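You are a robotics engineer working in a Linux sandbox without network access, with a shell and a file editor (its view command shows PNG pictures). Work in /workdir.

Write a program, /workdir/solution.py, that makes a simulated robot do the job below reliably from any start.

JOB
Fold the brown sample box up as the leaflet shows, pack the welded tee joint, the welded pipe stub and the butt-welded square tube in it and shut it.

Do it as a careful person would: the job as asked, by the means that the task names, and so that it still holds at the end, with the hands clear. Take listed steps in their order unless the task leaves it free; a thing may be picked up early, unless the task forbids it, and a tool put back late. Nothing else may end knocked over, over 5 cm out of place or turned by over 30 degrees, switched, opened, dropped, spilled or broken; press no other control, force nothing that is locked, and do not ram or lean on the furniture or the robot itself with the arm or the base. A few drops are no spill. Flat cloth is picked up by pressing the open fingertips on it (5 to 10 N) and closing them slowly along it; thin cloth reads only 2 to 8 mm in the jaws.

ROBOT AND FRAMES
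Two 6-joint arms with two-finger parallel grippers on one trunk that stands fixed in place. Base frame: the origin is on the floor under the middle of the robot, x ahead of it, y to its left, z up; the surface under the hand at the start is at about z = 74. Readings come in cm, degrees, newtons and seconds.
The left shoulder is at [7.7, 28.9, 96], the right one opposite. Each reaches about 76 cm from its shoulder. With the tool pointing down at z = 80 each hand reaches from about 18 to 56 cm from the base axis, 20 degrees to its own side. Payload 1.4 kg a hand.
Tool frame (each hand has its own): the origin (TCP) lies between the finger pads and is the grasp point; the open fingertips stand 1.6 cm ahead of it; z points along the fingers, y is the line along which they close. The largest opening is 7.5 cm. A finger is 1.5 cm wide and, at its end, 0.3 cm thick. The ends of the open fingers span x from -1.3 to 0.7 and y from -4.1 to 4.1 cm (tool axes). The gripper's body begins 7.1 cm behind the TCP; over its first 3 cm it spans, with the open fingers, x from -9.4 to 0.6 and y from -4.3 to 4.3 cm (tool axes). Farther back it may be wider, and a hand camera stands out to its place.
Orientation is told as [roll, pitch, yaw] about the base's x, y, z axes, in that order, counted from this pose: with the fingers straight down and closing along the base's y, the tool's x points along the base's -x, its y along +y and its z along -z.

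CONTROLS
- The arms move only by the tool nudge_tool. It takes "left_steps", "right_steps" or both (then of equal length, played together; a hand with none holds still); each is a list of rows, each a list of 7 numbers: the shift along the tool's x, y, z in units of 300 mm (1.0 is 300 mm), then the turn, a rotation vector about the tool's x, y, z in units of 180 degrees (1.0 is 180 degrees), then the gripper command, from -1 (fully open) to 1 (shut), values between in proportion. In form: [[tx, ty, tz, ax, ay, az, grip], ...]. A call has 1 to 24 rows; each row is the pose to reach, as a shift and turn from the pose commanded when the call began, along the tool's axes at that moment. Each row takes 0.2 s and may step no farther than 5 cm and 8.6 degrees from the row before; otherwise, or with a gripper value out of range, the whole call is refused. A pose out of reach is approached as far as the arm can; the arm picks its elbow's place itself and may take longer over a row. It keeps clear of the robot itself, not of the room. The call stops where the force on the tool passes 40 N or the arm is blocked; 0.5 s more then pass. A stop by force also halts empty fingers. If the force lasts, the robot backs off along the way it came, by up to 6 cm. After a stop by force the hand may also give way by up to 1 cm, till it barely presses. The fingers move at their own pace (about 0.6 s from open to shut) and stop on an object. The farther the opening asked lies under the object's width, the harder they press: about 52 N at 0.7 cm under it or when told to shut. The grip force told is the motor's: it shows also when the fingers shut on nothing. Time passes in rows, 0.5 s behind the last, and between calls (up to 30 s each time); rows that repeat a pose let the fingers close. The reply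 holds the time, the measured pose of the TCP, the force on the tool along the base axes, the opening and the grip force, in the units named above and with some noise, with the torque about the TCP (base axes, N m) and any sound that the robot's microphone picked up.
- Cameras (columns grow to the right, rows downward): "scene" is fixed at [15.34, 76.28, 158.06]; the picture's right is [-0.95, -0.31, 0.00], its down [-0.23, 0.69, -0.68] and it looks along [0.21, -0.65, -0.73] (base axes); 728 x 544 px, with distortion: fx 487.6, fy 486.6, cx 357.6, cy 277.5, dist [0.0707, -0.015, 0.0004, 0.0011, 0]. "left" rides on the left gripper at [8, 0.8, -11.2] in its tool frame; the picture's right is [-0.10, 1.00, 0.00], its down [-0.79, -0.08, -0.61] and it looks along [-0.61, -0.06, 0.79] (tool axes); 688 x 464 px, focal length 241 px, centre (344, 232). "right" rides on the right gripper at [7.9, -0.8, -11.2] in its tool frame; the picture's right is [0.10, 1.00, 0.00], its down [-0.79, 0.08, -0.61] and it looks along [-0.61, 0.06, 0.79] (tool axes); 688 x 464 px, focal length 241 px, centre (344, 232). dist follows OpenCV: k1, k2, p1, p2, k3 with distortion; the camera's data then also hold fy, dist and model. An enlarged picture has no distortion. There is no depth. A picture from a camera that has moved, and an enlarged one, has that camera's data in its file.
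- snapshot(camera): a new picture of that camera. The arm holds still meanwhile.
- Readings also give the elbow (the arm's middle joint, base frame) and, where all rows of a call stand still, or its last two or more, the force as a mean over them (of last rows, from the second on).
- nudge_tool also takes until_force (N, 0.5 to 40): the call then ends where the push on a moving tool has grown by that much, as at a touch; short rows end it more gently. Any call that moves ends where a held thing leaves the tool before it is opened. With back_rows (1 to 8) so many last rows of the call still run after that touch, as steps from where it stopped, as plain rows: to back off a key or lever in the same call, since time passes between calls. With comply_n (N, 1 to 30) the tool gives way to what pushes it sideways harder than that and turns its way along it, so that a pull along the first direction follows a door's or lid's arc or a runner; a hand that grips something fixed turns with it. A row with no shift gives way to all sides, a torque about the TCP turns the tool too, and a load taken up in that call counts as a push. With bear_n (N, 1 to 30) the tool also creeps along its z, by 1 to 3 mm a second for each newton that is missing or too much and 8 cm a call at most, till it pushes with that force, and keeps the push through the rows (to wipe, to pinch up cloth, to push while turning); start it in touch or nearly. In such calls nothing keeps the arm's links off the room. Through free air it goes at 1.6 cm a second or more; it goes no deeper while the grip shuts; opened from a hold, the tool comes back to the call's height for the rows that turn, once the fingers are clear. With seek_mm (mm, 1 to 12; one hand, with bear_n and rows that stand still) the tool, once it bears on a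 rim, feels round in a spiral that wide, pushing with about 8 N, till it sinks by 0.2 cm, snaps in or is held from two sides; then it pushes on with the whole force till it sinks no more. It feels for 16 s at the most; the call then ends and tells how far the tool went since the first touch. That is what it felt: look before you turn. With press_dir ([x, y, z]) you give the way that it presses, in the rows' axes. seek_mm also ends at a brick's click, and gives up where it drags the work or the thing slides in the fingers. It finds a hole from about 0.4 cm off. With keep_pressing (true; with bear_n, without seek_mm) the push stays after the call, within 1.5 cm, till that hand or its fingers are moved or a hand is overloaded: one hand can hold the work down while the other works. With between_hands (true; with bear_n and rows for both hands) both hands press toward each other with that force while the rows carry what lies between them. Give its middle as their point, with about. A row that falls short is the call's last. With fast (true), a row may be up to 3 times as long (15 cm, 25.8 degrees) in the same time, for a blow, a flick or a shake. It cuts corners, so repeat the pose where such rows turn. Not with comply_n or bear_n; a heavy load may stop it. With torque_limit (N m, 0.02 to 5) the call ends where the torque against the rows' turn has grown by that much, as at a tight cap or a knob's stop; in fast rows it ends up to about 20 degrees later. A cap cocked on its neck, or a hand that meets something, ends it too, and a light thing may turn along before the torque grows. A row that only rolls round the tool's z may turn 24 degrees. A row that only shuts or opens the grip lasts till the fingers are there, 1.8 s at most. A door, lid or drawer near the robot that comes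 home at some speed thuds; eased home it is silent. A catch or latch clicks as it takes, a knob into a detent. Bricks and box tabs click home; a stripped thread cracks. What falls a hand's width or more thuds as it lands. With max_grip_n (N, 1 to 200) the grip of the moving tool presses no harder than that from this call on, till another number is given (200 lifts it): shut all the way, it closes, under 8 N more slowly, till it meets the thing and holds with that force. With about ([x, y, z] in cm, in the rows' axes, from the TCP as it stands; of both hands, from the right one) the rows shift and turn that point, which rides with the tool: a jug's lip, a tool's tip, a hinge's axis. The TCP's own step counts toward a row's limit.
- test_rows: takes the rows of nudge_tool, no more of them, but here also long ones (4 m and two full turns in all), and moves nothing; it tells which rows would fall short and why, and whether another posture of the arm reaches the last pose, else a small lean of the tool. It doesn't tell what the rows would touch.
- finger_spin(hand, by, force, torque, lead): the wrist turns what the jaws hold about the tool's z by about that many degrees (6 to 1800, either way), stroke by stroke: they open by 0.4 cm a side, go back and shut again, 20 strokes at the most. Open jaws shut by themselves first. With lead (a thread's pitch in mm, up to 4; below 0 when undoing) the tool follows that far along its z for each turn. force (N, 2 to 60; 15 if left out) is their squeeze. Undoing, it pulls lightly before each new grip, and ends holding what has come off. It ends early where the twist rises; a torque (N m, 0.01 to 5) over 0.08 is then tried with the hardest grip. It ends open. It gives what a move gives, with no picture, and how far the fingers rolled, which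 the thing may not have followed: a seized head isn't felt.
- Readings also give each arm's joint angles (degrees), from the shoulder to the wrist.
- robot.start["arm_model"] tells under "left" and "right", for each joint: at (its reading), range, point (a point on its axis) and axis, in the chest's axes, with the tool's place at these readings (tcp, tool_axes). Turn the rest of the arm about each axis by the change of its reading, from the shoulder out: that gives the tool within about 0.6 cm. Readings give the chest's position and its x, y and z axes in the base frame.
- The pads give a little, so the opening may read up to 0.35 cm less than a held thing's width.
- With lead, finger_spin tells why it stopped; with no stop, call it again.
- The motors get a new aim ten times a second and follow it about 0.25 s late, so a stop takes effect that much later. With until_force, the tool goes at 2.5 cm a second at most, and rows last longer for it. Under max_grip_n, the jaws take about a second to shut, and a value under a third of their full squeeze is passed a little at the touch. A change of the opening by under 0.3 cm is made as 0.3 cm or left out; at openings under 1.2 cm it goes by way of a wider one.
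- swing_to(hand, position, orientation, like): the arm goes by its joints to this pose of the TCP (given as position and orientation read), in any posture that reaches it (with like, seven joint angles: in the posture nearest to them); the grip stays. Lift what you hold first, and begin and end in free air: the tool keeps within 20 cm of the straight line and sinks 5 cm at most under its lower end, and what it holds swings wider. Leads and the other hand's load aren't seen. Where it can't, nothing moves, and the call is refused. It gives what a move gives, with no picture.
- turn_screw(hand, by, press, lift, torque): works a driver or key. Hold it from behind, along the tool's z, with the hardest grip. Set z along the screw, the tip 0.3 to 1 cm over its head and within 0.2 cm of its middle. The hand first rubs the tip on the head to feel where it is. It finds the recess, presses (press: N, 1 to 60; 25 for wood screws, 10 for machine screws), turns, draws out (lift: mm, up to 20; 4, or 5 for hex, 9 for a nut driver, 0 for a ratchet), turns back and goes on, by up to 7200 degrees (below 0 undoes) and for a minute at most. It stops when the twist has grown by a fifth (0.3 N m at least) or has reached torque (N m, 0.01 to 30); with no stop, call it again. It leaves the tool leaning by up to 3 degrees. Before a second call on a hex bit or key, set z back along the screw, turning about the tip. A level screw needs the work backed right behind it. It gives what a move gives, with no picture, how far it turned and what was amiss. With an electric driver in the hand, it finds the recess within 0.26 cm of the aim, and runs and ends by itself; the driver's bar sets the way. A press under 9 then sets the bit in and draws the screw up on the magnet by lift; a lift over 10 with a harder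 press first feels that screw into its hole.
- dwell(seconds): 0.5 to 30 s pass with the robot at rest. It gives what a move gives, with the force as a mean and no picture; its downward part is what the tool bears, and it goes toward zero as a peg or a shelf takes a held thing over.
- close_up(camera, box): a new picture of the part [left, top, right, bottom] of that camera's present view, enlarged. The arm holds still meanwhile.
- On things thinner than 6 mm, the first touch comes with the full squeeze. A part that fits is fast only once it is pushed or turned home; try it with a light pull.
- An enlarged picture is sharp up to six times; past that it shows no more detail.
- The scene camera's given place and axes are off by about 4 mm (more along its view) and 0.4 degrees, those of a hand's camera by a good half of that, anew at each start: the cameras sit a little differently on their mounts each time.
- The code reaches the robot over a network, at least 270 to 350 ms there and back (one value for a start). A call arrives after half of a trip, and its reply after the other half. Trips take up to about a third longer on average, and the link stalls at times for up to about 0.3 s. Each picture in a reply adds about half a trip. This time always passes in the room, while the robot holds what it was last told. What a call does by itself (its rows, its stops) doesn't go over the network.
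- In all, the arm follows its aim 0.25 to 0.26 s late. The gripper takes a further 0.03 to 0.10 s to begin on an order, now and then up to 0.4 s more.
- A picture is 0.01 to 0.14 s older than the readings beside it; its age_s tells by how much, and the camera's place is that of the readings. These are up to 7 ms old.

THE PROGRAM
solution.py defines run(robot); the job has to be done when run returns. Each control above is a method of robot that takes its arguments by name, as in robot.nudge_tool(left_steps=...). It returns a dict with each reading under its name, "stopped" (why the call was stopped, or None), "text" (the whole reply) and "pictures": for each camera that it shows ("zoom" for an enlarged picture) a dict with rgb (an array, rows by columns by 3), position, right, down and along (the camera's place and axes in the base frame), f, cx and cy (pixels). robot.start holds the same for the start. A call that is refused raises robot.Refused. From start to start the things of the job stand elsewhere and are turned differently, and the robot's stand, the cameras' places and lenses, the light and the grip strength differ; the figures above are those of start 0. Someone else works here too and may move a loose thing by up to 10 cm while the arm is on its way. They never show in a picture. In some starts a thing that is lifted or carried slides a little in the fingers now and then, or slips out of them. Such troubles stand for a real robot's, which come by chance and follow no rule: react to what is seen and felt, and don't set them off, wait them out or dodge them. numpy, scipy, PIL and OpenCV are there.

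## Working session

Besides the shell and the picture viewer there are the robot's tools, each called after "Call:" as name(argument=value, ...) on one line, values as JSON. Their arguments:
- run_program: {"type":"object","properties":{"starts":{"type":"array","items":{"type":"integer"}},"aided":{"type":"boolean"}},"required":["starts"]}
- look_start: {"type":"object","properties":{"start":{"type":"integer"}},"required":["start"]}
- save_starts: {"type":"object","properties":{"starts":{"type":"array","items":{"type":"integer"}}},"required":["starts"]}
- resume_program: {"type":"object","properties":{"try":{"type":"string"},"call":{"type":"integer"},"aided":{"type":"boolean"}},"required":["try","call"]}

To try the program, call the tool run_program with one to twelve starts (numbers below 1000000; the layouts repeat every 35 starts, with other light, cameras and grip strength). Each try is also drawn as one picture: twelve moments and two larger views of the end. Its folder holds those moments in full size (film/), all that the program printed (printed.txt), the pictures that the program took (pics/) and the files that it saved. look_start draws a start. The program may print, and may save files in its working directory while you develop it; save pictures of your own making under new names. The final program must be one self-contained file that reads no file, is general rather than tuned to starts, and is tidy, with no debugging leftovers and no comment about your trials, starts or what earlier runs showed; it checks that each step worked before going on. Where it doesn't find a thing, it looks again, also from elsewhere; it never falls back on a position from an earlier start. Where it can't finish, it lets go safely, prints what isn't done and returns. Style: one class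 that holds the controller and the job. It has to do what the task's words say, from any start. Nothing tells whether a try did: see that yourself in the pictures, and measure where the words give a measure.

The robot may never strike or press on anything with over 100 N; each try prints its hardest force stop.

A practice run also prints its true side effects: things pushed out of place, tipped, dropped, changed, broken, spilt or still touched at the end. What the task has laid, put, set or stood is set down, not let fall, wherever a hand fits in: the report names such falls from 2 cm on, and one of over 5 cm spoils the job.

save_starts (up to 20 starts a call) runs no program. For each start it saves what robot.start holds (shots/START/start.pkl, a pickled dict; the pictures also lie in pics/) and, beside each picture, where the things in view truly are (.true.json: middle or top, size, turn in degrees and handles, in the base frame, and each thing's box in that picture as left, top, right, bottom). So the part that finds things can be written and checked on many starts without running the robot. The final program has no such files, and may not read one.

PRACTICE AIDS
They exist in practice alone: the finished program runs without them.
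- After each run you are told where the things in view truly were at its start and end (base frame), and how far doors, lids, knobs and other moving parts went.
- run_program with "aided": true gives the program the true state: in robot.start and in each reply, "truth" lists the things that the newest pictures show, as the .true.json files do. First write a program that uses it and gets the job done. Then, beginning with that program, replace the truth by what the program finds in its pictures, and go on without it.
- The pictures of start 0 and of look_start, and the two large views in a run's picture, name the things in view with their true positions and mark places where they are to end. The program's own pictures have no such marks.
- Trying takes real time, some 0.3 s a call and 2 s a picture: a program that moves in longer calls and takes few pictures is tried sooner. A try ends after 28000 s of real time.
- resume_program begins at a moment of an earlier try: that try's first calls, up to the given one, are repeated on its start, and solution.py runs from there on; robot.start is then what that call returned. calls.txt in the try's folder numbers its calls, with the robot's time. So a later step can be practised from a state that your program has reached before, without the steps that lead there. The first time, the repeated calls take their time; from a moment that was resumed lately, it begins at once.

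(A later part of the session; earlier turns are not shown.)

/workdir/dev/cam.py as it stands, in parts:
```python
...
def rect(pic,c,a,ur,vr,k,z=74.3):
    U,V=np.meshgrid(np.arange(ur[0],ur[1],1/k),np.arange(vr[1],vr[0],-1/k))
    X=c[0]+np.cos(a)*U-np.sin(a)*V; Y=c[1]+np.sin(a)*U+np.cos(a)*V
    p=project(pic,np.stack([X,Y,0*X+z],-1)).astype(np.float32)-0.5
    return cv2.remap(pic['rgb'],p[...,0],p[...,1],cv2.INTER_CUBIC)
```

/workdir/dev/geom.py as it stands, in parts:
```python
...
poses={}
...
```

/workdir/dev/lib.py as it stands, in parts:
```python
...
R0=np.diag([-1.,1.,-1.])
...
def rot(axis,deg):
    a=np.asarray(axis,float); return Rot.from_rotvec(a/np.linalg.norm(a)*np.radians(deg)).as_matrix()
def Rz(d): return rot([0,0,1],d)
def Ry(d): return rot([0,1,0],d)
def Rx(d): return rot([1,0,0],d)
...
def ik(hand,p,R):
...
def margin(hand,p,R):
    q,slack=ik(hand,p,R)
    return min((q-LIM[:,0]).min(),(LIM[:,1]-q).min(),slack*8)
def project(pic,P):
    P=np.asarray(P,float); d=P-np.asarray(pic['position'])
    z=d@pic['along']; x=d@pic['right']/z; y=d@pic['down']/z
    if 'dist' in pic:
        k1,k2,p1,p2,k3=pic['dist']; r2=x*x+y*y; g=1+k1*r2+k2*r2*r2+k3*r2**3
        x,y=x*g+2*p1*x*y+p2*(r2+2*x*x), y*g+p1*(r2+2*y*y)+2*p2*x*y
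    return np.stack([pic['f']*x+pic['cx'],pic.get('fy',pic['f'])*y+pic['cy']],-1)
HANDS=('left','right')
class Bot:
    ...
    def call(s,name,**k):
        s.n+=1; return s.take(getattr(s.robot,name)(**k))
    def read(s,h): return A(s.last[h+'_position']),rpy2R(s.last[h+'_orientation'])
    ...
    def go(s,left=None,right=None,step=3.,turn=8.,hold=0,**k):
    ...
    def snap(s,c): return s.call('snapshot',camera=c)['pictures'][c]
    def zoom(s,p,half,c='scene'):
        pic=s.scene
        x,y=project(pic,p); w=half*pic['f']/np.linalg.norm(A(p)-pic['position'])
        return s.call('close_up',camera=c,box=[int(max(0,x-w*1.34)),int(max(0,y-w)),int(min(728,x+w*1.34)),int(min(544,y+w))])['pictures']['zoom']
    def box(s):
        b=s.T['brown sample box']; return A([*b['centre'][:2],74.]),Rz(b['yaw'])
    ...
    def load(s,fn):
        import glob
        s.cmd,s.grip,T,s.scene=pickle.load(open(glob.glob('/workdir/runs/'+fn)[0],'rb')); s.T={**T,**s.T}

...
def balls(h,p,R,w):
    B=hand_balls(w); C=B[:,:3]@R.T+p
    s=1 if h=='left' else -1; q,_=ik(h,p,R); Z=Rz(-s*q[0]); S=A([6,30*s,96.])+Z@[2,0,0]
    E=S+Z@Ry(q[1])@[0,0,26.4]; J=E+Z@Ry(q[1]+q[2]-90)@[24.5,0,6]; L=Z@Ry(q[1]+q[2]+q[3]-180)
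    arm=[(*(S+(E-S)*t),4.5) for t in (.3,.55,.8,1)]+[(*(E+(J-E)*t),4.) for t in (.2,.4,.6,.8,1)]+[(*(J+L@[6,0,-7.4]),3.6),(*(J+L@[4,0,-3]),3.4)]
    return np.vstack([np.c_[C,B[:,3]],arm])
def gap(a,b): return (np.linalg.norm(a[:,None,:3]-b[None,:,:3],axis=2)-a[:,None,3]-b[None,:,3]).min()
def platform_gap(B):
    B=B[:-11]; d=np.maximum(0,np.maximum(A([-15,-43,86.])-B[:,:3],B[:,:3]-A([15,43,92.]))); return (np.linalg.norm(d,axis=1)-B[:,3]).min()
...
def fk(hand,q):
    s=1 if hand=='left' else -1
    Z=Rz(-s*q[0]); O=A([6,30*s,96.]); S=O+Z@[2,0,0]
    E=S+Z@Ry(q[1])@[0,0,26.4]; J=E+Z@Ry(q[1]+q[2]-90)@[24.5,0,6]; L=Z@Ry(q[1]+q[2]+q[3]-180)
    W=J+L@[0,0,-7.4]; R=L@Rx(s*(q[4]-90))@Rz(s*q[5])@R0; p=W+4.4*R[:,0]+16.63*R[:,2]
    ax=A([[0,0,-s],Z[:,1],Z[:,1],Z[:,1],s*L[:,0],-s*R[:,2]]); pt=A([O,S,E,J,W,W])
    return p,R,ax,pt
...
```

View /workdir/start0/pics/000_scene.png

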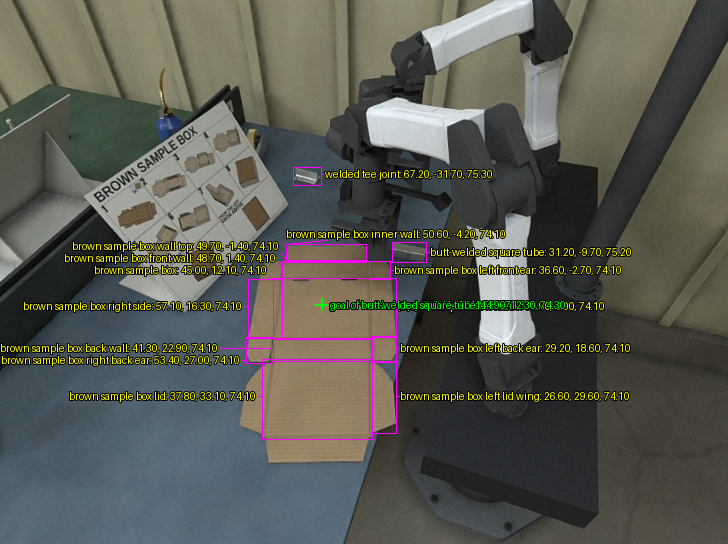

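```bash
cd /workdir; ls pics runs/027_start15/pics; python3 - <<'E'
import json
T=json.load(open('shots/15/pics/000_scene.true.json'))
for t in T['things'][:6]: print(t)
print([t['name'] for t in T['things']])
print([k for k in T])
E
```

```text
pics:
top.png

runs/027_start15/pics:
000_left.json
000_left.png
000_right.json
000_right.png
000_scene.json
000_scene.png
035_zoom.json
035_zoom.png
064_zoom.json
064_zoom.png
{'name': 'brown sample box', 'centre': [40.2, 6.5, 74.1], 'size': [20.3, 17.3, 0.3], 'yaw': -11.0, 'tilt': 0, 'foot_top_z': [74.0, 74.3], 'box': [269, 219, 436, 351]}
{'name': 'welded tee joint', 'centre': [39.1, -28.0, 75.3], 'size': [7.0, 4.4, 2.7], 'yaw': 118.0, 'tilt': 0, 'foot_top_z': [74.0, 76.7], 'box': [435, 140, 442, 167]}
{'name': 'brown sample box inside', 'top': [40.2, 6.7, 74.3], 'size': [17.6, 13.6], 'yaw': -11.0}
{'name': 'welded pipe stub', 'centre': [62.6, -14.6, 75.3], 'size': [4.6, 4.6, 2.7], 'yaw': 179.0, 'tilt': 0, 'foot_top_z': [74.0, 76.7], 'box': [286, 139, 320, 167]}
{'name': 'butt-welded square tube', 'centre': [51.8, -19.0, 75.2], 'size': [8.0, 2.5, 2.5], 'yaw': -27.0, 'tilt': 0, 'foot_top_z': [74.0, 76.5]}
{'name': 'brown sample box left side', 'centre': [27.6, 9.0, 74.1], 'moves': 'turns', 'axis': [0.19, 0.98, 0.0], 'pivot': [30.2, 8.5, 74.1], 'now': 0.0, 'shut_open': [90.0, 0.0], 'box': [368, 280, 462, 370]}
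['brown sample box', 'welded tee joint', 'brown sample box inside', 'welded pipe stub', 'butt-welded square tube', 'brown sample box left side', 'brown sample box left front ear', 'brown sample box left back ear', 'brown sample box front wall', 'brown sample box back wall', 'brown sample box wall top', 'brown sample box inner wall', 'brown sample box right side', 'brown sample box left lid wing', 'brown sample box right front ear', 'brown sample box right back ear']
['time_s', 'things']
```

```bash
cd /workdir; cat dev/top.py dev/cam.py; python3 - <<'E'
import pickle,numpy as np,cv2
ims=[]
for n in range(35):
    s=pickle.load(open(f'shots/{n}/start.pkl','rb'))
    im=cv2.resize(s['pictures']['scene']['rgb'],(260,194),interpolation=cv2.INTER_AREA).copy()
    cv2.putText(im,str(n),(3,16),0,.55,(255,255,0),2); ims.append(im)
M=np.vstack([np.hstack(ims[i*7:i*7+7]) for i in range(5)])
cv2.imwrite('pics/m.png',M[...,::-1])
print(s['pictures']['scene'].keys(), s['pictures']['left'].keys())
E
```

```text
import sys,pickle; sys.path.insert(0,'/workdir/dev')
from cam import *
ims=[]
for n in map(int,sys.argv[1:]):
    s=pickle.load(open(f'/workdir/shots/{n}/start.pkl','rb')); k=3
    im=rect(s['pictures']['scene'],(0,0),-np.pi/2,(-75,55),(5,95),k,74.).copy()
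    for x in range(10,100,10): cv2.line(im,(0,(95-x)*k),(6 if x%50 else 400,(95-x)*k),(255,255,0),1)
    for y in range(-50,80,10): cv2.line(im,((75-y)*k,0),((75-y)*k,6 if y else 300),(255,255,0),1)
    cv2.putText(im,str(n),(8,20),0,.6,(255,0,0),2); ims.append(im)
while len(ims)%3: ims.append(ims[0]*0)
cv2.imwrite('/workdir/pics/top.png',np.vstack([np.hstack(ims[i:i+3]) for i in range(0,len(ims),3)])[...,::-1])
import numpy as np, cv2
def project(pic,P):
    P=np.asarray(P,float); d=P-np.asarray(pic['position'])
    z=d@pic['along']; x=d@pic['right']/z; y=d@pic['down']/z
    if 'dist' in pic:
        k1,k2,p1,p2,k3=pic['dist']; r2=x*x+y*y; g=1+k1*r2+k2*r2*r2+k3*r2**3
        x,y=x*g+2*p1*x*y+p2*(r2+2*x*x), y*g+p1*(r2+2*y*y)+2*p2*x*y
    return np.stack([pic['f']*x+pic['cx'],pic.get('fy',pic['f'])*y+pic['cy']],-1)
def rect(pic,c,a,ur,vr,k,z=74.3):
    U,V=np.meshgrid(np.arange(ur[0],ur[1],1/k),np.arange(vr[1],vr[0],-1/k))
    X=c[0]+np.cos(a)*U-np.sin(a)*V; Y=c[1]+np.sin(a)*U+np.cos(a)*V
    p=project(pic,np.stack([X,Y,0*X+z],-1)).astype(np.float32)-0.5
    return cv2.remap(pic['rgb'],p[...,0],p[...,1],cv2.INTER_CUBIC)
dict_keys(['position', 'right', 'down', 'along', 'f', 'cx', 'cy', 'fy', 'dist', 'model', 'age_s', 'rgb']) dict_keys(['position', 'right', 'down', 'along', 'f', 'cx', 'cy', 'age_s', 'rgb'])
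```

View /workdir/pics/m.png

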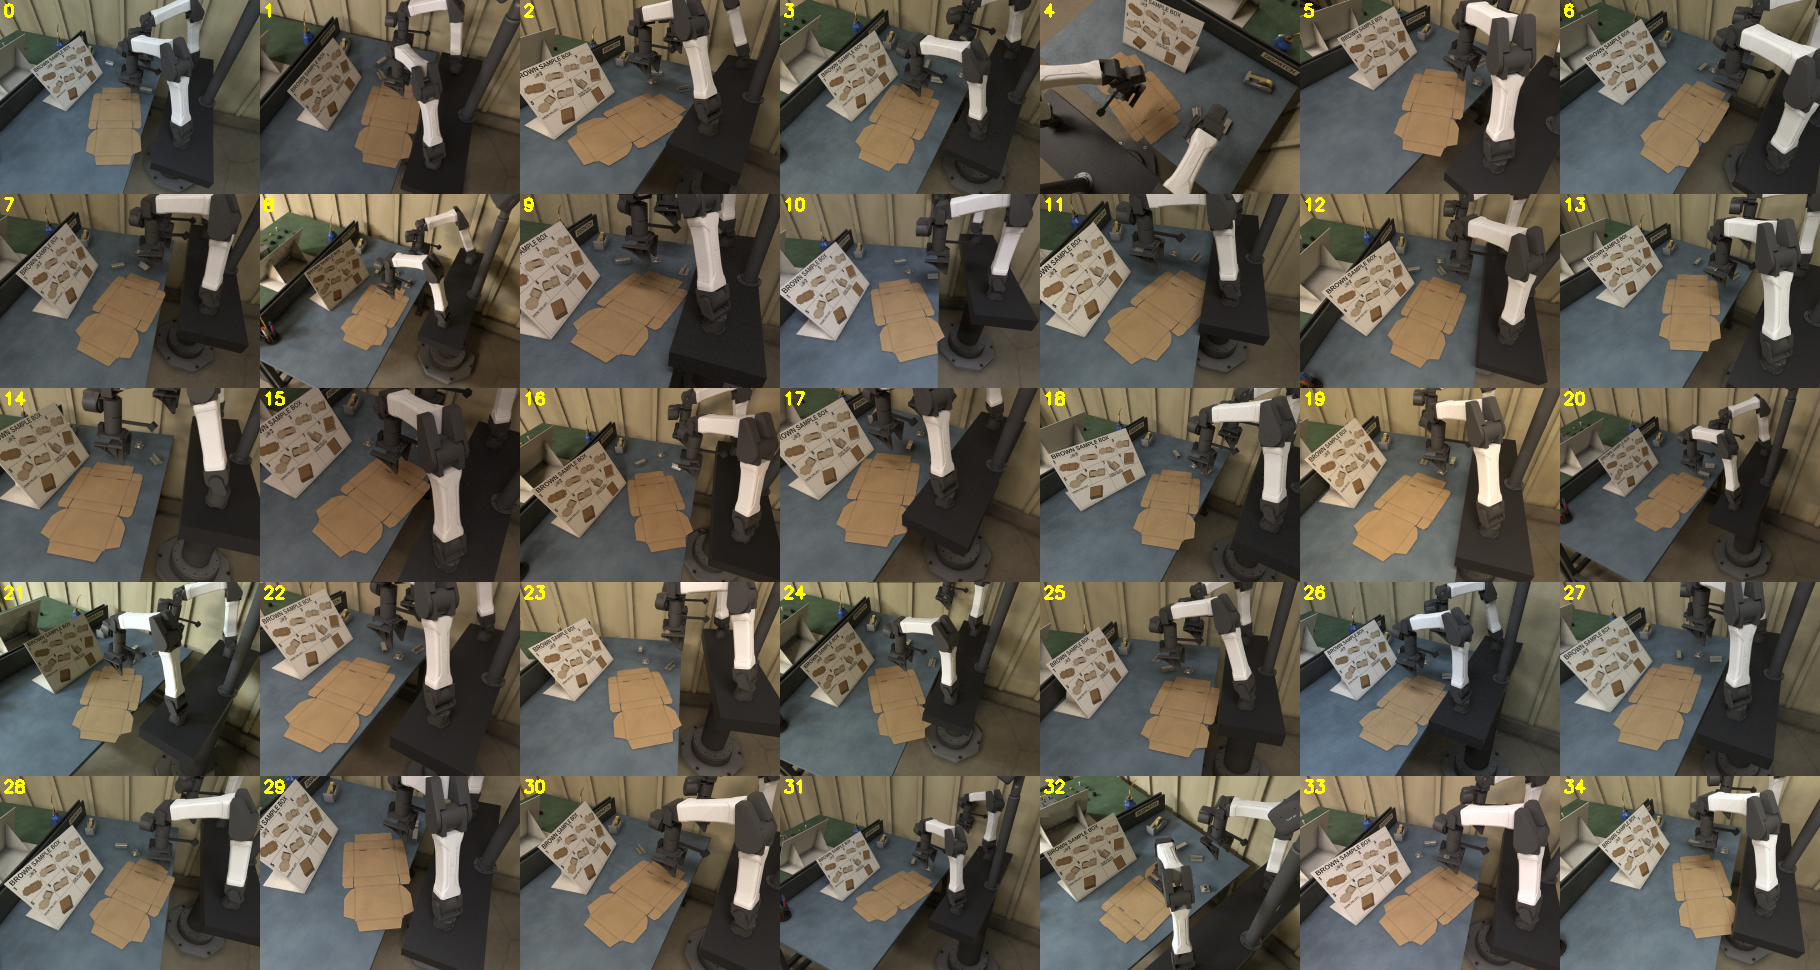

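```bash
cd /workdir; python3 - <<'E'
import cv2,numpy as np,json
a=cv2.imread('runs/027_start15/pics/035_zoom.png'); b=cv2.imread('runs/027_start15/pics/064_zoom.png'); c=cv2.imread('shots/15/pics/000_left.png'); d=cv2.imread('shots/15/pics/000_right.png')
print(a.shape,b.shape,json.load(open('runs/027_start15/pics/064_zoom.json')))
f=lambda i:cv2.resize(i,(688,464))
cv2.imwrite('pics/m.png',np.vstack([np.hstack([f(a),f(b)]),np.hstack([c,d])]))
E
```

```text
(464, 688, 3) (464, 688, 3) {'position': [50.25, 53.47, 94.43], 'right': [0.9579, -0.2873, -0.0004], 'down': [-0.2257, -0.7534, 0.6176], 'along': [-0.1777, -0.5915, -0.7865], 'f': 1243.9, 'cx': 344.0, 'cy': 319.6, 'age_s': 0.093}
```

View /workdir/pics/m.png

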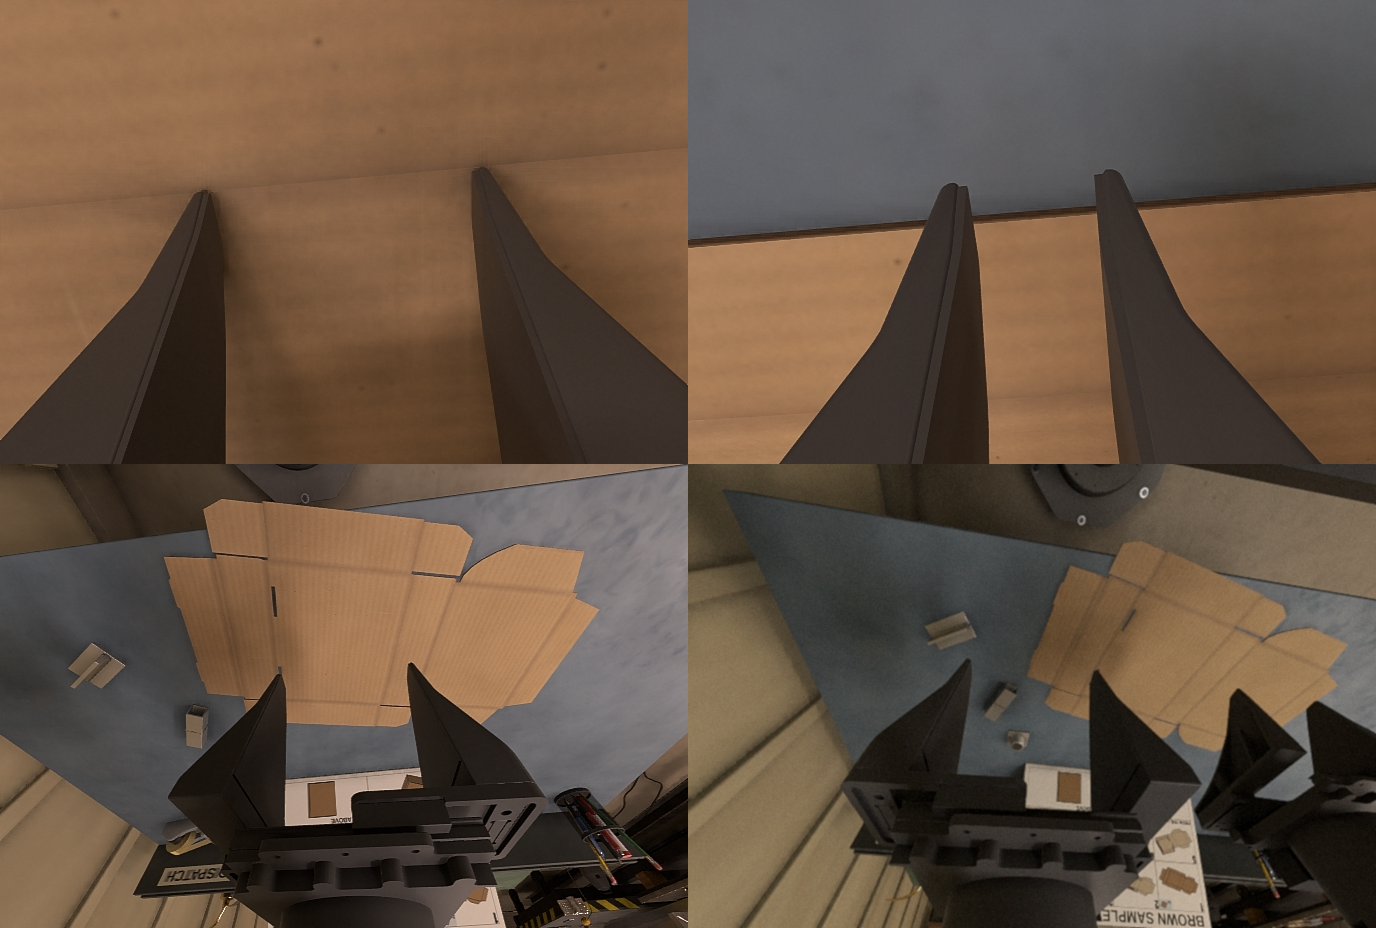

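```bash
cd /workdir; cat dev/geom.py | head -40; python3 - <<'E'
import json,pickle
P=pickle.load(open('dev/poses.pkl','rb')); print(type(P)); 
for n in range(35):
    T={}
    for c in ['scene','left','right']:
        for t in json.load(open(f'shots/{n}/pics/000_{c}.true.json'))['things']: T[t['name']]=t
    b=T['brown sample box']; print(n,b['centre'][:2],b['yaw'],b['size'][:2],end=' | ')
print(P[14] if 14 in P else P)
E
```

```text
import json,pickle,numpy as np,cv2,collections
D=collections.defaultdict(list)
poses={}
for s in range(35):
    T={}
    for c in ['scene','left','right']:
        for t in json.load(open(f'shots/{s}/pics/000_{c}.true.json'))['things']: T[t['name']]=t
    b=T['brown sample box']; c=np.array(b['centre'][:2]); a=np.radians(b['yaw'])
    # refine with procrustes to the mean later
    R=np.array([[np.cos(a),np.sin(a)],[-np.sin(a),np.cos(a)]])
    P={}
    for n,t in T.items():
        if n.startswith('brown'):
            for k in ('centre','pivot','top'):
                if k in t: P[(n[17:],k)]=np.array(t[k][:2])
            if 'handles' in t: P[(n[17:],'handle')]=np.array(t['handles'][0][:2])
    poses[s]=[c,a,P]
for it in range(4):
    D=collections.defaultdict(list)
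    for s,(c,a,P) in poses.items():
        R=np.array([[np.cos(a),np.sin(a)],[-np.sin(a),np.cos(a)]])
        for k,p in P.items(): D[k].append(R@(p-c))
    M={k:np.mean(v,0) for k,v in D.items()}
    for s,(c,a,P) in poses.items():
        A=np.array([M[k] for k in P]);B=np.array(list(P.values()))
        A0=A-A.mean(0);B0=B-B.mean(0)
        a=np.arctan2((A0[:,0]*B0[:,1]-A0[:,1]*B0[:,0]).sum(),(A0*B0).sum())
        R=np.array([[np.cos(a),-np.sin(a)],[np.sin(a),np.cos(a)]])
        poses[s][0]=B.mean(0)-R@A.mean(0);poses[s][1]=a
for k in sorted(M): print(k,M[k].round(2),len(D[k]))
pickle.dump({s:(p[0],p[1]) for s,p in poses.items()},open('dev/poses.pkl','wb'))
<class 'dict'>
0 [45.0, 12.1] 19.0 [20.3, 17.3] | 1 [34.3, -0.2] 8.0 [20.3, 17.3] | 2 [37.4, 23.5] -20.0 [20.3, 17.3] | 3 [45.4, 25.4] 3.0 [20.3, 17.3] | 4 [39.6, 5.4] -14.0 [20.3, 17.3] | 5 [48.1, 9.2] 30.0 [20.3, 17.3] | 6 [48.2, 16.5] -1.0 [20.3, 17.3] | 7 [41.3, 24.6] -12.0 [20.3, 17.3] | 8 [49.2, 24.8] 0.0 [20.3, 17.3] | 9 [35.6, 9.2] -14.0 [20.3, 17.3] | 10 [51.1, 27.8] 23.0 [20.3, 17.3] | 11 [30.2, 24.7] -26.0 [20.3, 17.3] | 12 [40.8, 12.8] -10.0 [20.3, 17.3] | 13 [52.3, 3.7] 29.0 [20.3, 17.3] | 14 [49.4, 20.5] 2.0 [20.3, 17.3] | 15 [40.2, 6.5] -11.0 [20.3, 17.3] | 16 [48.1, 8.1] 27.0 [20.3, 17.3] | 17 [38.9, 22.6] 23.0 [20.3, 17.3] | 18 [53.2, 20.3] 18.0 [20.3, 17.3] | 19 [41.9, 10.0] -15.0 [20.3, 17.3] | 20 [47.0, 24.4] -5.0 [20.3, 17.3] | 21 [48.4, 22.2] 28.0 [20.3, 17.3] | 22 [48.7, 20.4] 6.0 [20.3, 17.3] | 23 [52.2, 18.6] 21.0 [20.3, 17.3] | 24 [39.5, 25.9] 36.0 [20.3, 17.3] | 25 [32.6, 17.4] -2.0 [20.3, 17.3] | 26 [35.0, 22.6] -4.0 [20.3, 17.3] | 27 [42.6, 14.8] 8.0 [20.3, 17.3] | 28 [46.1, 21.1] -14.0 [20.3, 17.3] | 29 [41.8, 4.2] 25.0 [20.3, 17.3] | 30 [48.3, 17.2] -13.0 [20.3, 17.3] | 31 [47.9, 16.3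] -16.0 [20.3, 17.3] | 32 [47.2, 19.4] -173.0 [20.3, 17.3] | 33 [42.9, 15.8] -27.0 [20.3, 17.3] | 34 [37.8, 10.7] 25.0 [20.3, 17.3] | (array([49.39969883, 20.46108265]), np.float64(0.0426954402046657))
```

```bash
cd /workdir; cat > solution.py <<'E'
import sys; sys.path.insert(0,'/workdir/dev')
from prim import *
def run(robot):
    b=Bot(robot); b.scene=robot.start['pictures']['scene']
    o,Q=b.box(); rng=np.random.default_rng(1); D=[]
    park={'left':([20,58,100],Rz(60)@R0),'right':([20,-55,100],Rz(-60)@R0)}
    b.go(left=[([30,30,100],R0),park['left']],right=[([30,-30,100],R0),park['right']],step=4.5)
    for c in ([0,-8],[0,22]): D.append(('scene',b.zoom(o+Q@[*c,0],17),None))
    D.append(('scene',b.snap('scene'),None))
    for h in HANDS:
        sg=1 if h=='left' else -1; n=0; L=[]
        while n<14:
            p=o+Q@[rng.uniform(-15,12),rng.uniform(-18,28 if sg>0 else 12),rng.uniform(7,16)]
            R=Rx(rng.uniform(-25,25))@Ry(rng.uniform(-35,25))@Rz(rng.uniform(-130,20)*sg)@R0
            if margin(h,p,R)<8 or platform_gap(balls(h,p,R,7.5))<4: continue
            c=p+R@[8,0,-11.2]; a=R@[-.75,0,.65]; g=Q.T@(c+a*(74-c[2])/a[2]-o)
            if a[2]>-.4 or abs(g[0])>14 or not -18<g[1]<30: continue
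            L.append((p,R)); n+=1
        L.sort(key=lambda x:ik(h,*x)[0][5])
        for p,R in L:
            q0=ik(h,*b.cmd[h])[0]; q1=ik(h,p,R)[0]
            b.go(**{h:[fk(h,q0+(q1-q0)*t)[:2] for t in np.linspace(0,1,8)[1:]]},step=4.5,hold=1)
            r=b.call('snapshot',camera=h); D.append((h,r['pictures'][h],{k:v for k,v in r.items() if k not in('pictures','truth')},b.cmd[h]))
        q0=ik(h,*b.cmd[h])[0]; q1=ik(h,*park[h])[0]
        b.go(**{h:[fk(h,q0+(q1-q0)*t)[:2] for t in np.linspace(0,1,12)[1:]]},step=4.5)
    pickle.dump(D,open('D.pkl','wb'))
E
python3 dev/dry.py 27
```

```text
(no output)
```

Call:
run_program(starts=[27], aided=true)

```text
start 27: the program crashed; ended at 3 s after 1 calls; force stops 0; side effects: none; picture: runs/028_start27/film.png
truly, at the start (base frame, cm): brown sample box middle [42.6, 14.8, 74.1], turned 8.0 degrees; welded tee joint middle [27.0, -19.1, 75.3], turned 24.0 degrees; brown sample box inside top [42.5, 15.0, 74.3], turned 8.0 degrees; welded pipe stub middle [38.2, -19.8, 75.3], turned 172.0 degrees; butt-welded square tube middle [48.7, -13.4, 75.2], turned 116.0 degrees; brown sample box inner wall middle [44.8, -2.3, 74.1], turned to -0.0 degrees (shut 90.0, open 0.0); brown sample box left front ear middle [31.4, 2.0, 74.1], turned to -0.0 degrees (shut 90.0, open 0.0); brown sample box wall top middle [44.4, 0.7, 74.1], turned to -0.0 degrees (shut 90.0, open 0.0); brown sample box left side middle [29.9, 13.2, 74.1], turned to 0.0 degrees (shut 90.0, open 0.0); brown sample box front wall middle [44.1, 3.6, 74.1], turned to -0.0 degrees (shut 90.0, open 0.0); brown sample box left back ear middle [28.4, 24.3, 74.1], turned to 0.0 degrees (shut 90.0, open 0.0); brown sample box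 back wall middle [41.1, 26.1, 74.1], turned to -0.0 degrees (shut 90.0, open 0.0); brown sample box right front ear middle [56.7, 5.4, 74.1], turned to -0.0 degrees (shut 90.0, open 0.0); brown sample box left lid wing middle [27.9, 35.6, 74.1], turned to 0.0 degrees (shut 90.0, open 0.0); brown sample box right side middle [55.3, 16.5, 74.1], turned to 0.0 degrees (shut 90.0, open 0.0); brown sample box lid middle [39.6, 36.8, 74.1], turned to 0.0 degrees (shut 90.0, open 0.0)
truly, at the end (base frame, cm): brown sample box middle [42.6, 14.8, 74.1], turned 8.0 degrees; welded tee joint middle [27.0, -19.1, 75.3], turned 24.0 degrees; brown sample box inside top [42.5, 15.0, 74.3], turned 8.0 degrees; welded pipe stub middle [38.2, -19.8, 75.3], turned 172.0 degrees; butt-welded square tube middle [48.7, -13.4, 75.2], turned 116.0 degrees; brown sample box left lid wing middle [27.9, 35.6, 74.1], turned to 0.0 degrees (shut 90.0, open 0.0); brown sample box lid flap middle [38.3, 47.0, 74.1], turned to 0.0 degrees (shut 90.0, open 0.0); brown sample box lid middle [39.6, 36.8, 74.1], turned to 0.0 degrees (shut 90.0, open 0.0); brown sample box left back ear middle [28.4, 24.3, 74.1], turned to 0.0 degrees (shut 90.0, open 0.0); brown sample box back wall middle [41.1, 26.1, 74.1], turned to -0.0 degrees (shut 90.0, open 0.0); brown sample box right lid wing middle [51.3, 38.7, 74.1], turned to 0.0 degrees (shut 90.0, open 0.0); brown sample box left side middle [29.9, 13.2, 74.1], turned to 0.0 degrees (shut 90.0, open 0.0)
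truly, parts that move: brown sample box inner wall turns from 90 (shut) to 0 (open) degrees: -0 at the start, -0 to -0 on the way, -0 at the end; brown sample box left front ear turns from 90 (shut) to 0 (open) degrees: -0 at the start, -0 to -0 on the way, -0 at the end; brown sample box wall top turns from 90 (shut) to 0 (open) degrees: -0 at the start, -0 to -0 on the way, -0 at the end; brown sample box left side turns from 90 (shut) to 0 (open) degrees: 0 at the start, 0 to 0 on the way, 0 at the end; brown sample box front wall turns from 90 (shut) to 0 (open) degrees: -0 at the start, -0 to -0 on the way, -0 at the end; brown sample box left back ear turns from 90 (shut) to 0 (open) degrees: 0 at the start, 0 to 0 on the way, 0 at the end; brown sample box back wall turns from 90 (shut) to 0 (open) degrees: -0 at the start, -0 to -0 on the way, -0 at the end; brown sample box right front ear turns from 90 (shut) to 0 (open) degrees: -0 at the start, -0 to -0 on the way, -0 at the end
STOPPED 1 stopped in row 12 (right hand): the arm was blocked; the commanded pos
NOTE 1 the right forearm leant on something, up to 28 N
Traceback (most recent call last):
  File "solution.py", line 7, in run
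    b.go(left=[([30,30,100],R0),park['left']],right=[([30,-30,100],R0),park['right']],step=4.5)
    ~~~~^^^^^^^^^^^^^^^^^^^^^^^^^^^^^^^^^^^^^^^^^^^^^^^^^^^^^^^^^^^^^^^^^^^^^^^^^^^^^^^^^^^^^^^
  File "/workdir/dev/lib.py", line 94, in go
    if 'until_force' not in k: raise RuntimeError('stopped')
                               ^^^^^^^^^^^^^^^^^^^^^^^^^^^^^
RuntimeError: stopped
```

View /workdir/runs/028_start27/film.png

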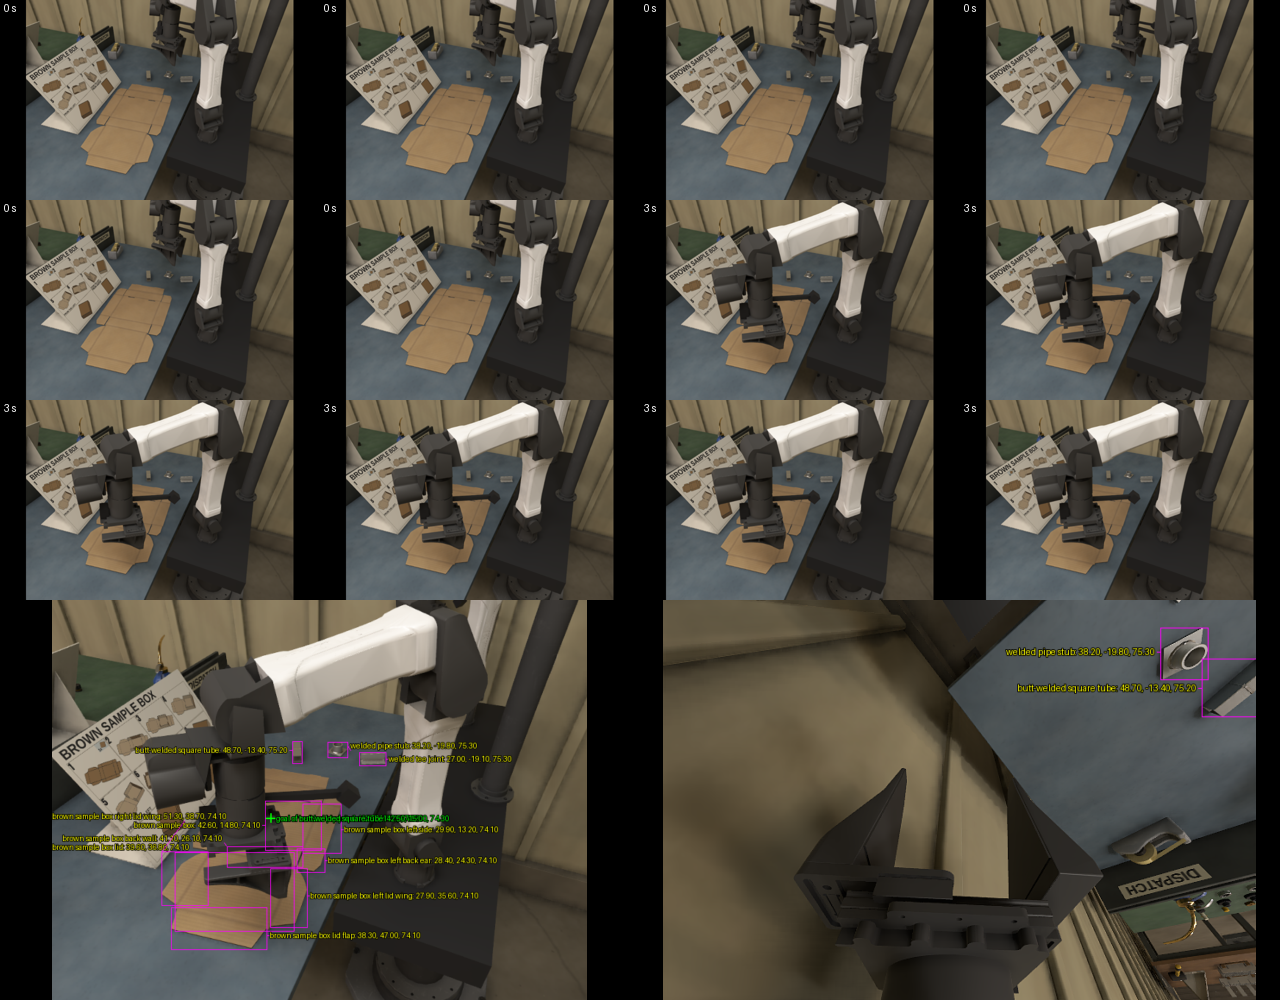

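```bash
cd /workdir; python3 - <<'E'
import pickle
L=pickle.load(open('runs/028_start27/log.pkl','rb')); print(L[0][1]['text'])
E
```

```text
t: 3.1
left_position: [23.7, 48.0, 99.81]
left_orientation: [0.4, -0.4, 38.9]
left_force: [0.5, -0.4, -1.2]
left_torque: [0.07, -0.03, 0.0]
left_gripper_width: 7.5
left_gripper_force: 0.0
left_joint angles: [-44.3, 5.0, 0.0, 95.3, 79.3, 90.4, -5.4]
left_elbow: [9.09, 33.0, 122.32]
right_position: [21.66, -46.84, 101.02]
right_orientation: [-0.5, 3.3, -44.5]
right_force: [1.0, 0.5, 0.3]
right_torque: [0.05, 0.05, -0.02]
right_gripper_width: 7.5
right_gripper_force: 0.1
right_joint angles: [-46.3, 3.6, 0.0, 94.7, 85.0, 90.6, -1.8]
right_elbow: [8.5, -32.61, 122.3]
left joints allow a turn about the tool's z of: [120.0, -130.0]
right joints allow a turn about the tool's z of: [130.0, -120.0]
the right forearm leant on something, up to 28 N
chest position: [0.0, -0.0, 96.02]
chest axes: [[1.0, 0.0, 0.0], [0.0, 1.0, 0.0], [0.0, 0.0, 1.0]]
stops so far: 1
stopped in row 12 (right hand): the arm was blocked; the commanded pose is now the measured one
```

```bash
cd /workdir
python3 - <<'E'
s=open('solution.py').read()
s=s.replace("park={'left':([20,58,100],Rz(60)@R0),'right':([20,-55,100],Rz(-60)@R0)}","park={'left':([26,48,102],Rz(40)@R0),'right':([28,-28,102],R0)}")
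s=s.replace("right=[([30,-30,100],R0),park['right']]","right=[park['right']]")
s=s.replace("if margin(h,p,R)<8 or","if margin(h,p,R)<8 or balls(h,p,R,7.5)[:,0].max()>60 or gap(balls(h,p,R,7.5),balls(HANDS[sg>0],*park[HANDS[sg>0]],7.5))<4 or")
open('solution.py','w').write(s)
E
python3 dev/dry.py 27
```

```text
(no output)
```

Call:
run_program(starts=[27], aided=true)

```text
start 27: the program ran to its end; ended at 106 s after 62 calls; force stops 0; side effects: none; picture: runs/029_start27/film.png
truly, at the start (base frame, cm): brown sample box middle [42.6, 14.8, 74.1], turned 8.0 degrees; welded tee joint middle [27.0, -19.1, 75.3], turned 24.0 degrees; brown sample box inside top [42.5, 15.0, 74.3], turned 8.0 degrees; welded pipe stub middle [38.2, -19.8, 75.3], turned 172.0 degrees; butt-welded square tube middle [48.7, -13.4, 75.2], turned 116.0 degrees; brown sample box inner wall middle [44.8, -2.3, 74.1], turned to -0.0 degrees (shut 90.0, open 0.0); brown sample box left front ear middle [31.4, 2.0, 74.1], turned to -0.0 degrees (shut 90.0, open 0.0); brown sample box wall top middle [44.4, 0.7, 74.1], turned to -0.0 degrees (shut 90.0, open 0.0); brown sample box left side middle [29.9, 13.2, 74.1], turned to 0.0 degrees (shut 90.0, open 0.0); brown sample box front wall middle [44.1, 3.6, 74.1], turned to -0.0 degrees (shut 90.0, open 0.0); brown sample box left back ear middle [28.4, 24.3, 74.1], turned to 0.0 degrees (shut 90.0, open 0.0); brown sample box back wall middle [41.1, 26.1, 74.1], turned to -0.0 degrees (shut 90.0, open 0.0); brown sample box right front ear middle [56.7, 5.4, 74.1], turned to -0.0 degrees (shut 90.0, open 0.0); brown sample box left lid wing middle [27.9, 35.6, 74.1], turned to 0.0 degrees (shut 90.0, open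 0.0); brown sample box right side middle [55.3, 16.5, 74.1], turned to 0.0 degrees (shut 90.0, open 0.0); brown sample box lid middle [39.6, 36.8, 74.1], turned to 0.0 degrees (shut 90.0, open 0.0)
truly, at the end (base frame, cm): brown sample box middle [42.6, 14.8, 74.1], turned 8.0 degrees; welded tee joint middle [27.0, -19.1, 75.3], turned 24.0 degrees; brown sample box inside top [42.5, 15.0, 74.3], turned 8.0 degrees; welded pipe stub middle [38.2, -19.8, 75.3], turned 172.0 degrees; butt-welded square tube middle [48.7, -13.4, 75.2], turned 116.0 degrees; brown sample box lid flap middle [38.3, 47.0, 74.1], turned to 0.0 degrees (shut 90.0, open 0.0); brown sample box left lid wing middle [27.9, 35.6, 74.1], turned to 0.0 degrees (shut 90.0, open 0.0); brown sample box lid middle [39.6, 36.8, 74.1], turned to 0.0 degrees (shut 90.0, open 0.0); brown sample box left back ear middle [28.4, 24.3, 74.1], turned to 0.0 degrees (shut 90.0, open 0.0); brown sample box back wall middle [41.1, 26.1, 74.1], turned to -0.0 degrees (shut 90.0, open 0.0); brown sample box right lid wing middle [51.3, 38.7, 74.1], turned to 0.0 degrees (shut 90.0, open 0.0); brown sample box left front ear middle [31.4, 2.0, 74.1], turned to -0.0 degrees (shut 90.0, open 0.0); brown sample box inner wall middle [44.8, -2.3, 74.1], turned to -0.0 degrees (shut 90.0, open 0.0); brown sample box wall top middle [44.4, 0.7, 74.1], turned to -0.0 degrees (shut 90.0, open 0.0); brown sample box front wall middle [44.1, 3.6, 74.1], turned to -0.0 degrees (shut 90.0, open 0.0)
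truly, parts that move: brown sample box inner wall turns from 90 (shut) to 0 (open) degrees: -0 at the start, -0 to -0 on the way, -0 at the end; brown sample box left front ear turns from 90 (shut) to 0 (open) degrees: -0 at the start, -0 to -0 on the way, -0 at the end; brown sample box wall top turns from 90 (shut) to 0 (open) degrees: -0 at the start, -0 to -0 on the way, -0 at the end; brown sample box left side turns from 90 (shut) to 0 (open) degrees: 0 at the start, 0 to 0 on the way, 0 at the end; brown sample box front wall turns from 90 (shut) to 0 (open) degrees: -0 at the start, -0 to -0 on the way, -0 at the end; brown sample box left back ear turns from 90 (shut) to 0 (open) degrees: 0 at the start, 0 to 0 on the way, 0 at the end; brown sample box back wall turns from 90 (shut) to 0 (open) degrees: -0 at the start, -0 to -0 on the way, -0 at the end; brown sample box right front ear turns from 90 (shut) to 0 (open) degrees: -0 at the start, -0 to -0 on the way, -0 at the end
```

```bash
cd /workdir; cat > /tmp/o.py <<'E'
import sys; sys.path.insert(0,'/workdir/dev')
from cam import *; import pickle
D=pickle.load(open('/workdir/runs/029_start27/D.pkl','rb')); c,a=pickle.load(open('/workdir/dev/poses.pkl','rb'))[27]
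k=24
# u horizontal, v up; rotate for display
A=rect(D[0][1],c,a,(-17,17),(-22,8),k); B=rect(D[1][1],c,a,(-17,17),(8,37),k)
im=np.vstack([B,A]).copy()
for v in range(-20,37,5): cv2.line(im,(0,(37-v)*k),(12,(37-v)*k),(255,255,0),1); cv2.putText(im,str(v),(12,(37-v)*k+4),0,.4,(255,255,0),1)
for u in range(-15,17,5): cv2.line(im,((u+17)*k,0),((u+17)*k,12),(255,255,0),1)
cv2.imwrite('/workdir/pics/m.png',im[...,::-1])
E
python3 /tmp/o.py
```

```text
(no output)
```

View /workdir/pics/m.png

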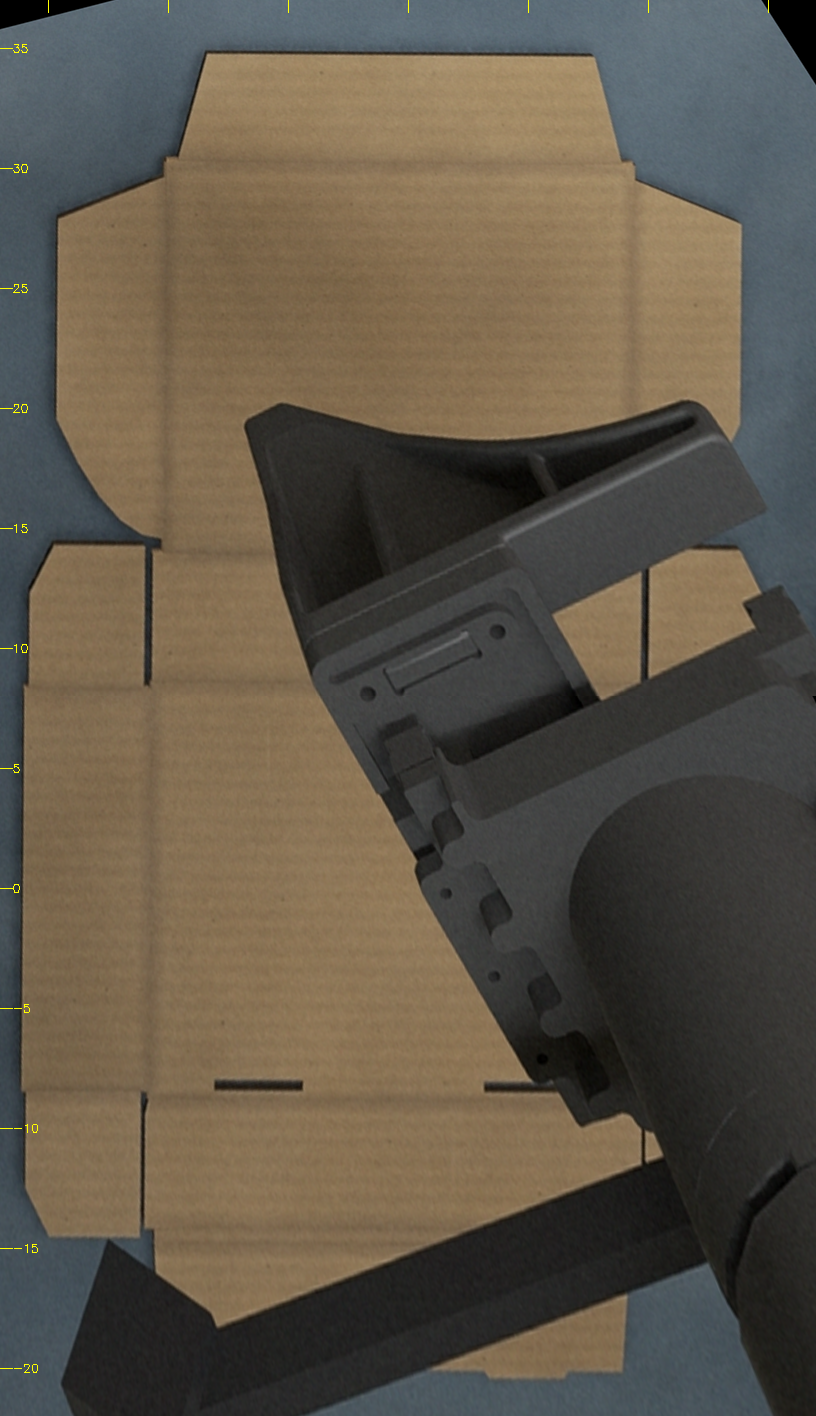

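```bash
cd /workdir; cat > dev/see.py <<'E'
from lib import *
from scipy.ndimage import map_coordinates
Z=A([0,0,1.]); TABLE=74.; CARD=.3
def both(half): return half+[(-u,v) for u,v in half[::-1]]
def mir(poly,su,sv=1): return [(su*u,sv*v) for u,v in poly]
# name: parent, hinge point, outward direction, outline
PAN={'base':(None,(0,0),(0,0),both([(10.15,-8.65),(10.15,8.65)]))}
for nm,su in (('left',-1),('right',1)):
    PAN[nm+' side']=('base',(su*10.15,0),(su,0),mir([(10.15,-8.45),(15.45,-8.45),(15.45,8.45),(10.15,8.45)],su))
    for e,sv in (('front',-1),('back',1)):
        PAN[f'{nm} {e} ear']=(nm+' side',(0,sv*8.32),(0,sv),mir([(10.5,8.32),(15.3,8.32),(15.3,12.3),(14.35,14.3),(10.5,14.3)],su,sv))
PAN['front wall']=('base',(0,-8.65),(0,-1),both([(10.2,-14.0),(10.2,-8.65)]))
PAN['wall top']=('front wall',(0,-13.96),(0,-1),both([(9.85,-14.64),(9.85,-13.96)]))
PAN['inner wall']=('wall top',(0,-14.64),(0,-1),both([(9.6,-19.8),(9.85,-14.64)]))
PAN['back wall']=('base',(0,8.65),(0,1),both([(10.2,8.65),(10.2,14.0)]))
PAN['lid']=('back wall',(0,13.96),(0,1),both([(9.7,13.96),(9.7,30.28)]))
for nm,su in (('left',-1),('right',1)):
    PAN[nm+' lid wing']=('lid',(su*9.7,0),(su,0),mir([(9.7,14.5),(10.7,14.8),(11.55,15.4),(12.4,16.3),(13.25,17.6),(14.2,19.6),(14.2,27.9),(9.7,29.55)],su))
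PAN['lid flap']=('lid',(0,30.28),(0,1),both([(9.15,30.28),(8.1,34.8)]))
NAMES=list(PAN)
def frames(ang):
    F={}
    for n,(par,H,d,_) in PAN.items():
        if par is None: F[n]=(np.eye(3),np.zeros(3)); continue
        R=rot([d[1],-d[0],0],ang.get(n,0.)); H=A([*H,0.]); Rp,tp=F[par]
        F[n]=(Rp@R,Rp@(H-R@H)+tp)
    return F
def sides_of(poly):
    P=A(poly,float); E=np.roll(P,-1,0)-P; N=np.c_[E[:,1],-E[:,0]]/np.linalg.norm(E,axis=1)[:,None]
    if ((P.mean(0)-P)*N).sum()>0: N=-N
    return P,E,N
SIDES={n:sides_of(p[3]) for n,p in PAN.items()}
def inside(n,uv,grow=0.):
    P,_,N=SIDES[n]; return (uv@N.T-(P*N).sum(1)<grow).all(-1)
def samples(step=.6):
    S=[]
    for i,n in enumerate(NAMES):
        for j,(p,e,m) in enumerate(zip(*SIDES[n])):
            L=np.linalg.norm(e); k=max(1,int(L/step))
            for t in (np.arange(k)+.5)/k:
                x=p+e*t
                if any(inside(o,x+m*.15) for o in NAMES if o!=n and (PAN[o][0]==n or PAN[n][0]==o)): continue
                if n=='inner wall' and m[1]<-.9:
                    if min(abs(abs(x[0])-3.9),abs(abs(x[0])-7.3))<.3: continue
                    if 3.9<abs(x[0])<7.3: x=x+m*.25
                S.append((i,*x,*m,j))
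    return A(S)
SAM=samples()
def place(box,ang,S=SAM,side=None):
    """world points, outward and face normals of the edge samples"""
    F=frames(ang); Q=Rz(box[2]); o=A([box[0],box[1],TABLE+CARD/2])
    R=(Q@A([F[n][0] for n in NAMES]))[S[:,0].astype(int)]; t=(A([F[n][1] for n in NAMES])@Q.T+o)[S[:,0].astype(int)]
    X=R[:,:,0]*S[:,1:2]+R[:,:,1]*S[:,2:3]+t; M=R[:,:,0]*S[:,3:4]+R[:,:,1]*S[:,4:5]
    if side is not None: X=X+R[:,:,2]*side[:,None]*CARD/2
    return X,M,R[:,:,2]
def hits(box,ang,C,X,grow=0.):
    """for each panel, where along C->X (1 at X) the ray meets it, else inf"""
    F=frames(ang); Q=Rz(box[2]); o=A([box[0],box[1],TABLE+CARD/2]); out=[]
    for n in NAMES:
        R=Q@F[n][0]; t=Q@F[n][1]+o; c=(C-t)@R; d=(X-C)@R
        s=-c[2]/np.where(abs(d[:,2])<1e-9,1e-9,d[:,2])
        out.append(np.where((s>0)&inside(n,c[:2]+d[:,:2]*s[:,None],grow),s,np.inf))
    return A(out)
def moved(pic,c):
    """the picture with its camera shifted by c[:3] and turned by c[3:] (degrees, base axes)"""
    R=Rot.from_rotvec(c[3:],degrees=True).as_matrix()
    return {**pic,'position':A(pic['position'])+c[:3],**{k:R@pic[k] for k in ('right','down','along')}}
def prep(pic):
    im=cv2.GaussianBlur(pic['rgb'].astype(np.float32),(0,0),.7)+4
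    ch=cv2.GaussianBlur(np.log(im[...,0]/im[...,2]),(0,0),.8)
    return np.log(im[...,0]),ch
def at(im,p): return map_coordinates(im,[p[...,1]-.5,p[...,0]-.5],order=1,mode='nearest')
def draw(pic,box,ang,extra=None,k=1):
    im=cv2.resize(pic['rgb'],None,fx=k,fy=k,interpolation=cv2.INTER_CUBIC); C=A(pic['position'])
    X,M,N=place(box,ang); sd=np.sign(((C-X)*N).sum(1)); X,M,N=place(box,ang,side=sd)
    vis=~(hits(box,ang,C,X+M*.05)<.985).any(0)&((X-C)@pic['along']>3)
    for p in project(pic,X[vis]): cv2.circle(im,tuple(int(x) for x in p*k),1,(0,255,0),-1)
    if extra is not None:
        for p in extra: cv2.circle(im,tuple(int(x) for x in p*k),1,(255,0,0),-1)
    return im
E
cat > /tmp/o.py <<'E'
import sys; sys.path.insert(0,'/workdir/dev')
from see import *
D=pickle.load(open('/workdir/runs/029_start27/D.pkl','rb')); c,a=pickle.load(open('/workdir/dev/poses.pkl','rb'))[27]
box=[*c,np.degrees(a)]
ims=[cv2.resize(draw(d[1],box,{}),(459,309),interpolation=cv2.INTER_AREA) for d in D[3::2][:12]]
cv2.imwrite('/workdir/pics/m.png',np.vstack([np.hstack(ims[i:i+4]) for i in (0,4,8)])[...,::-1])
import matplotlib
E
python3 /tmp/o.py 2>/dev/null
```

```text
(no output)
```

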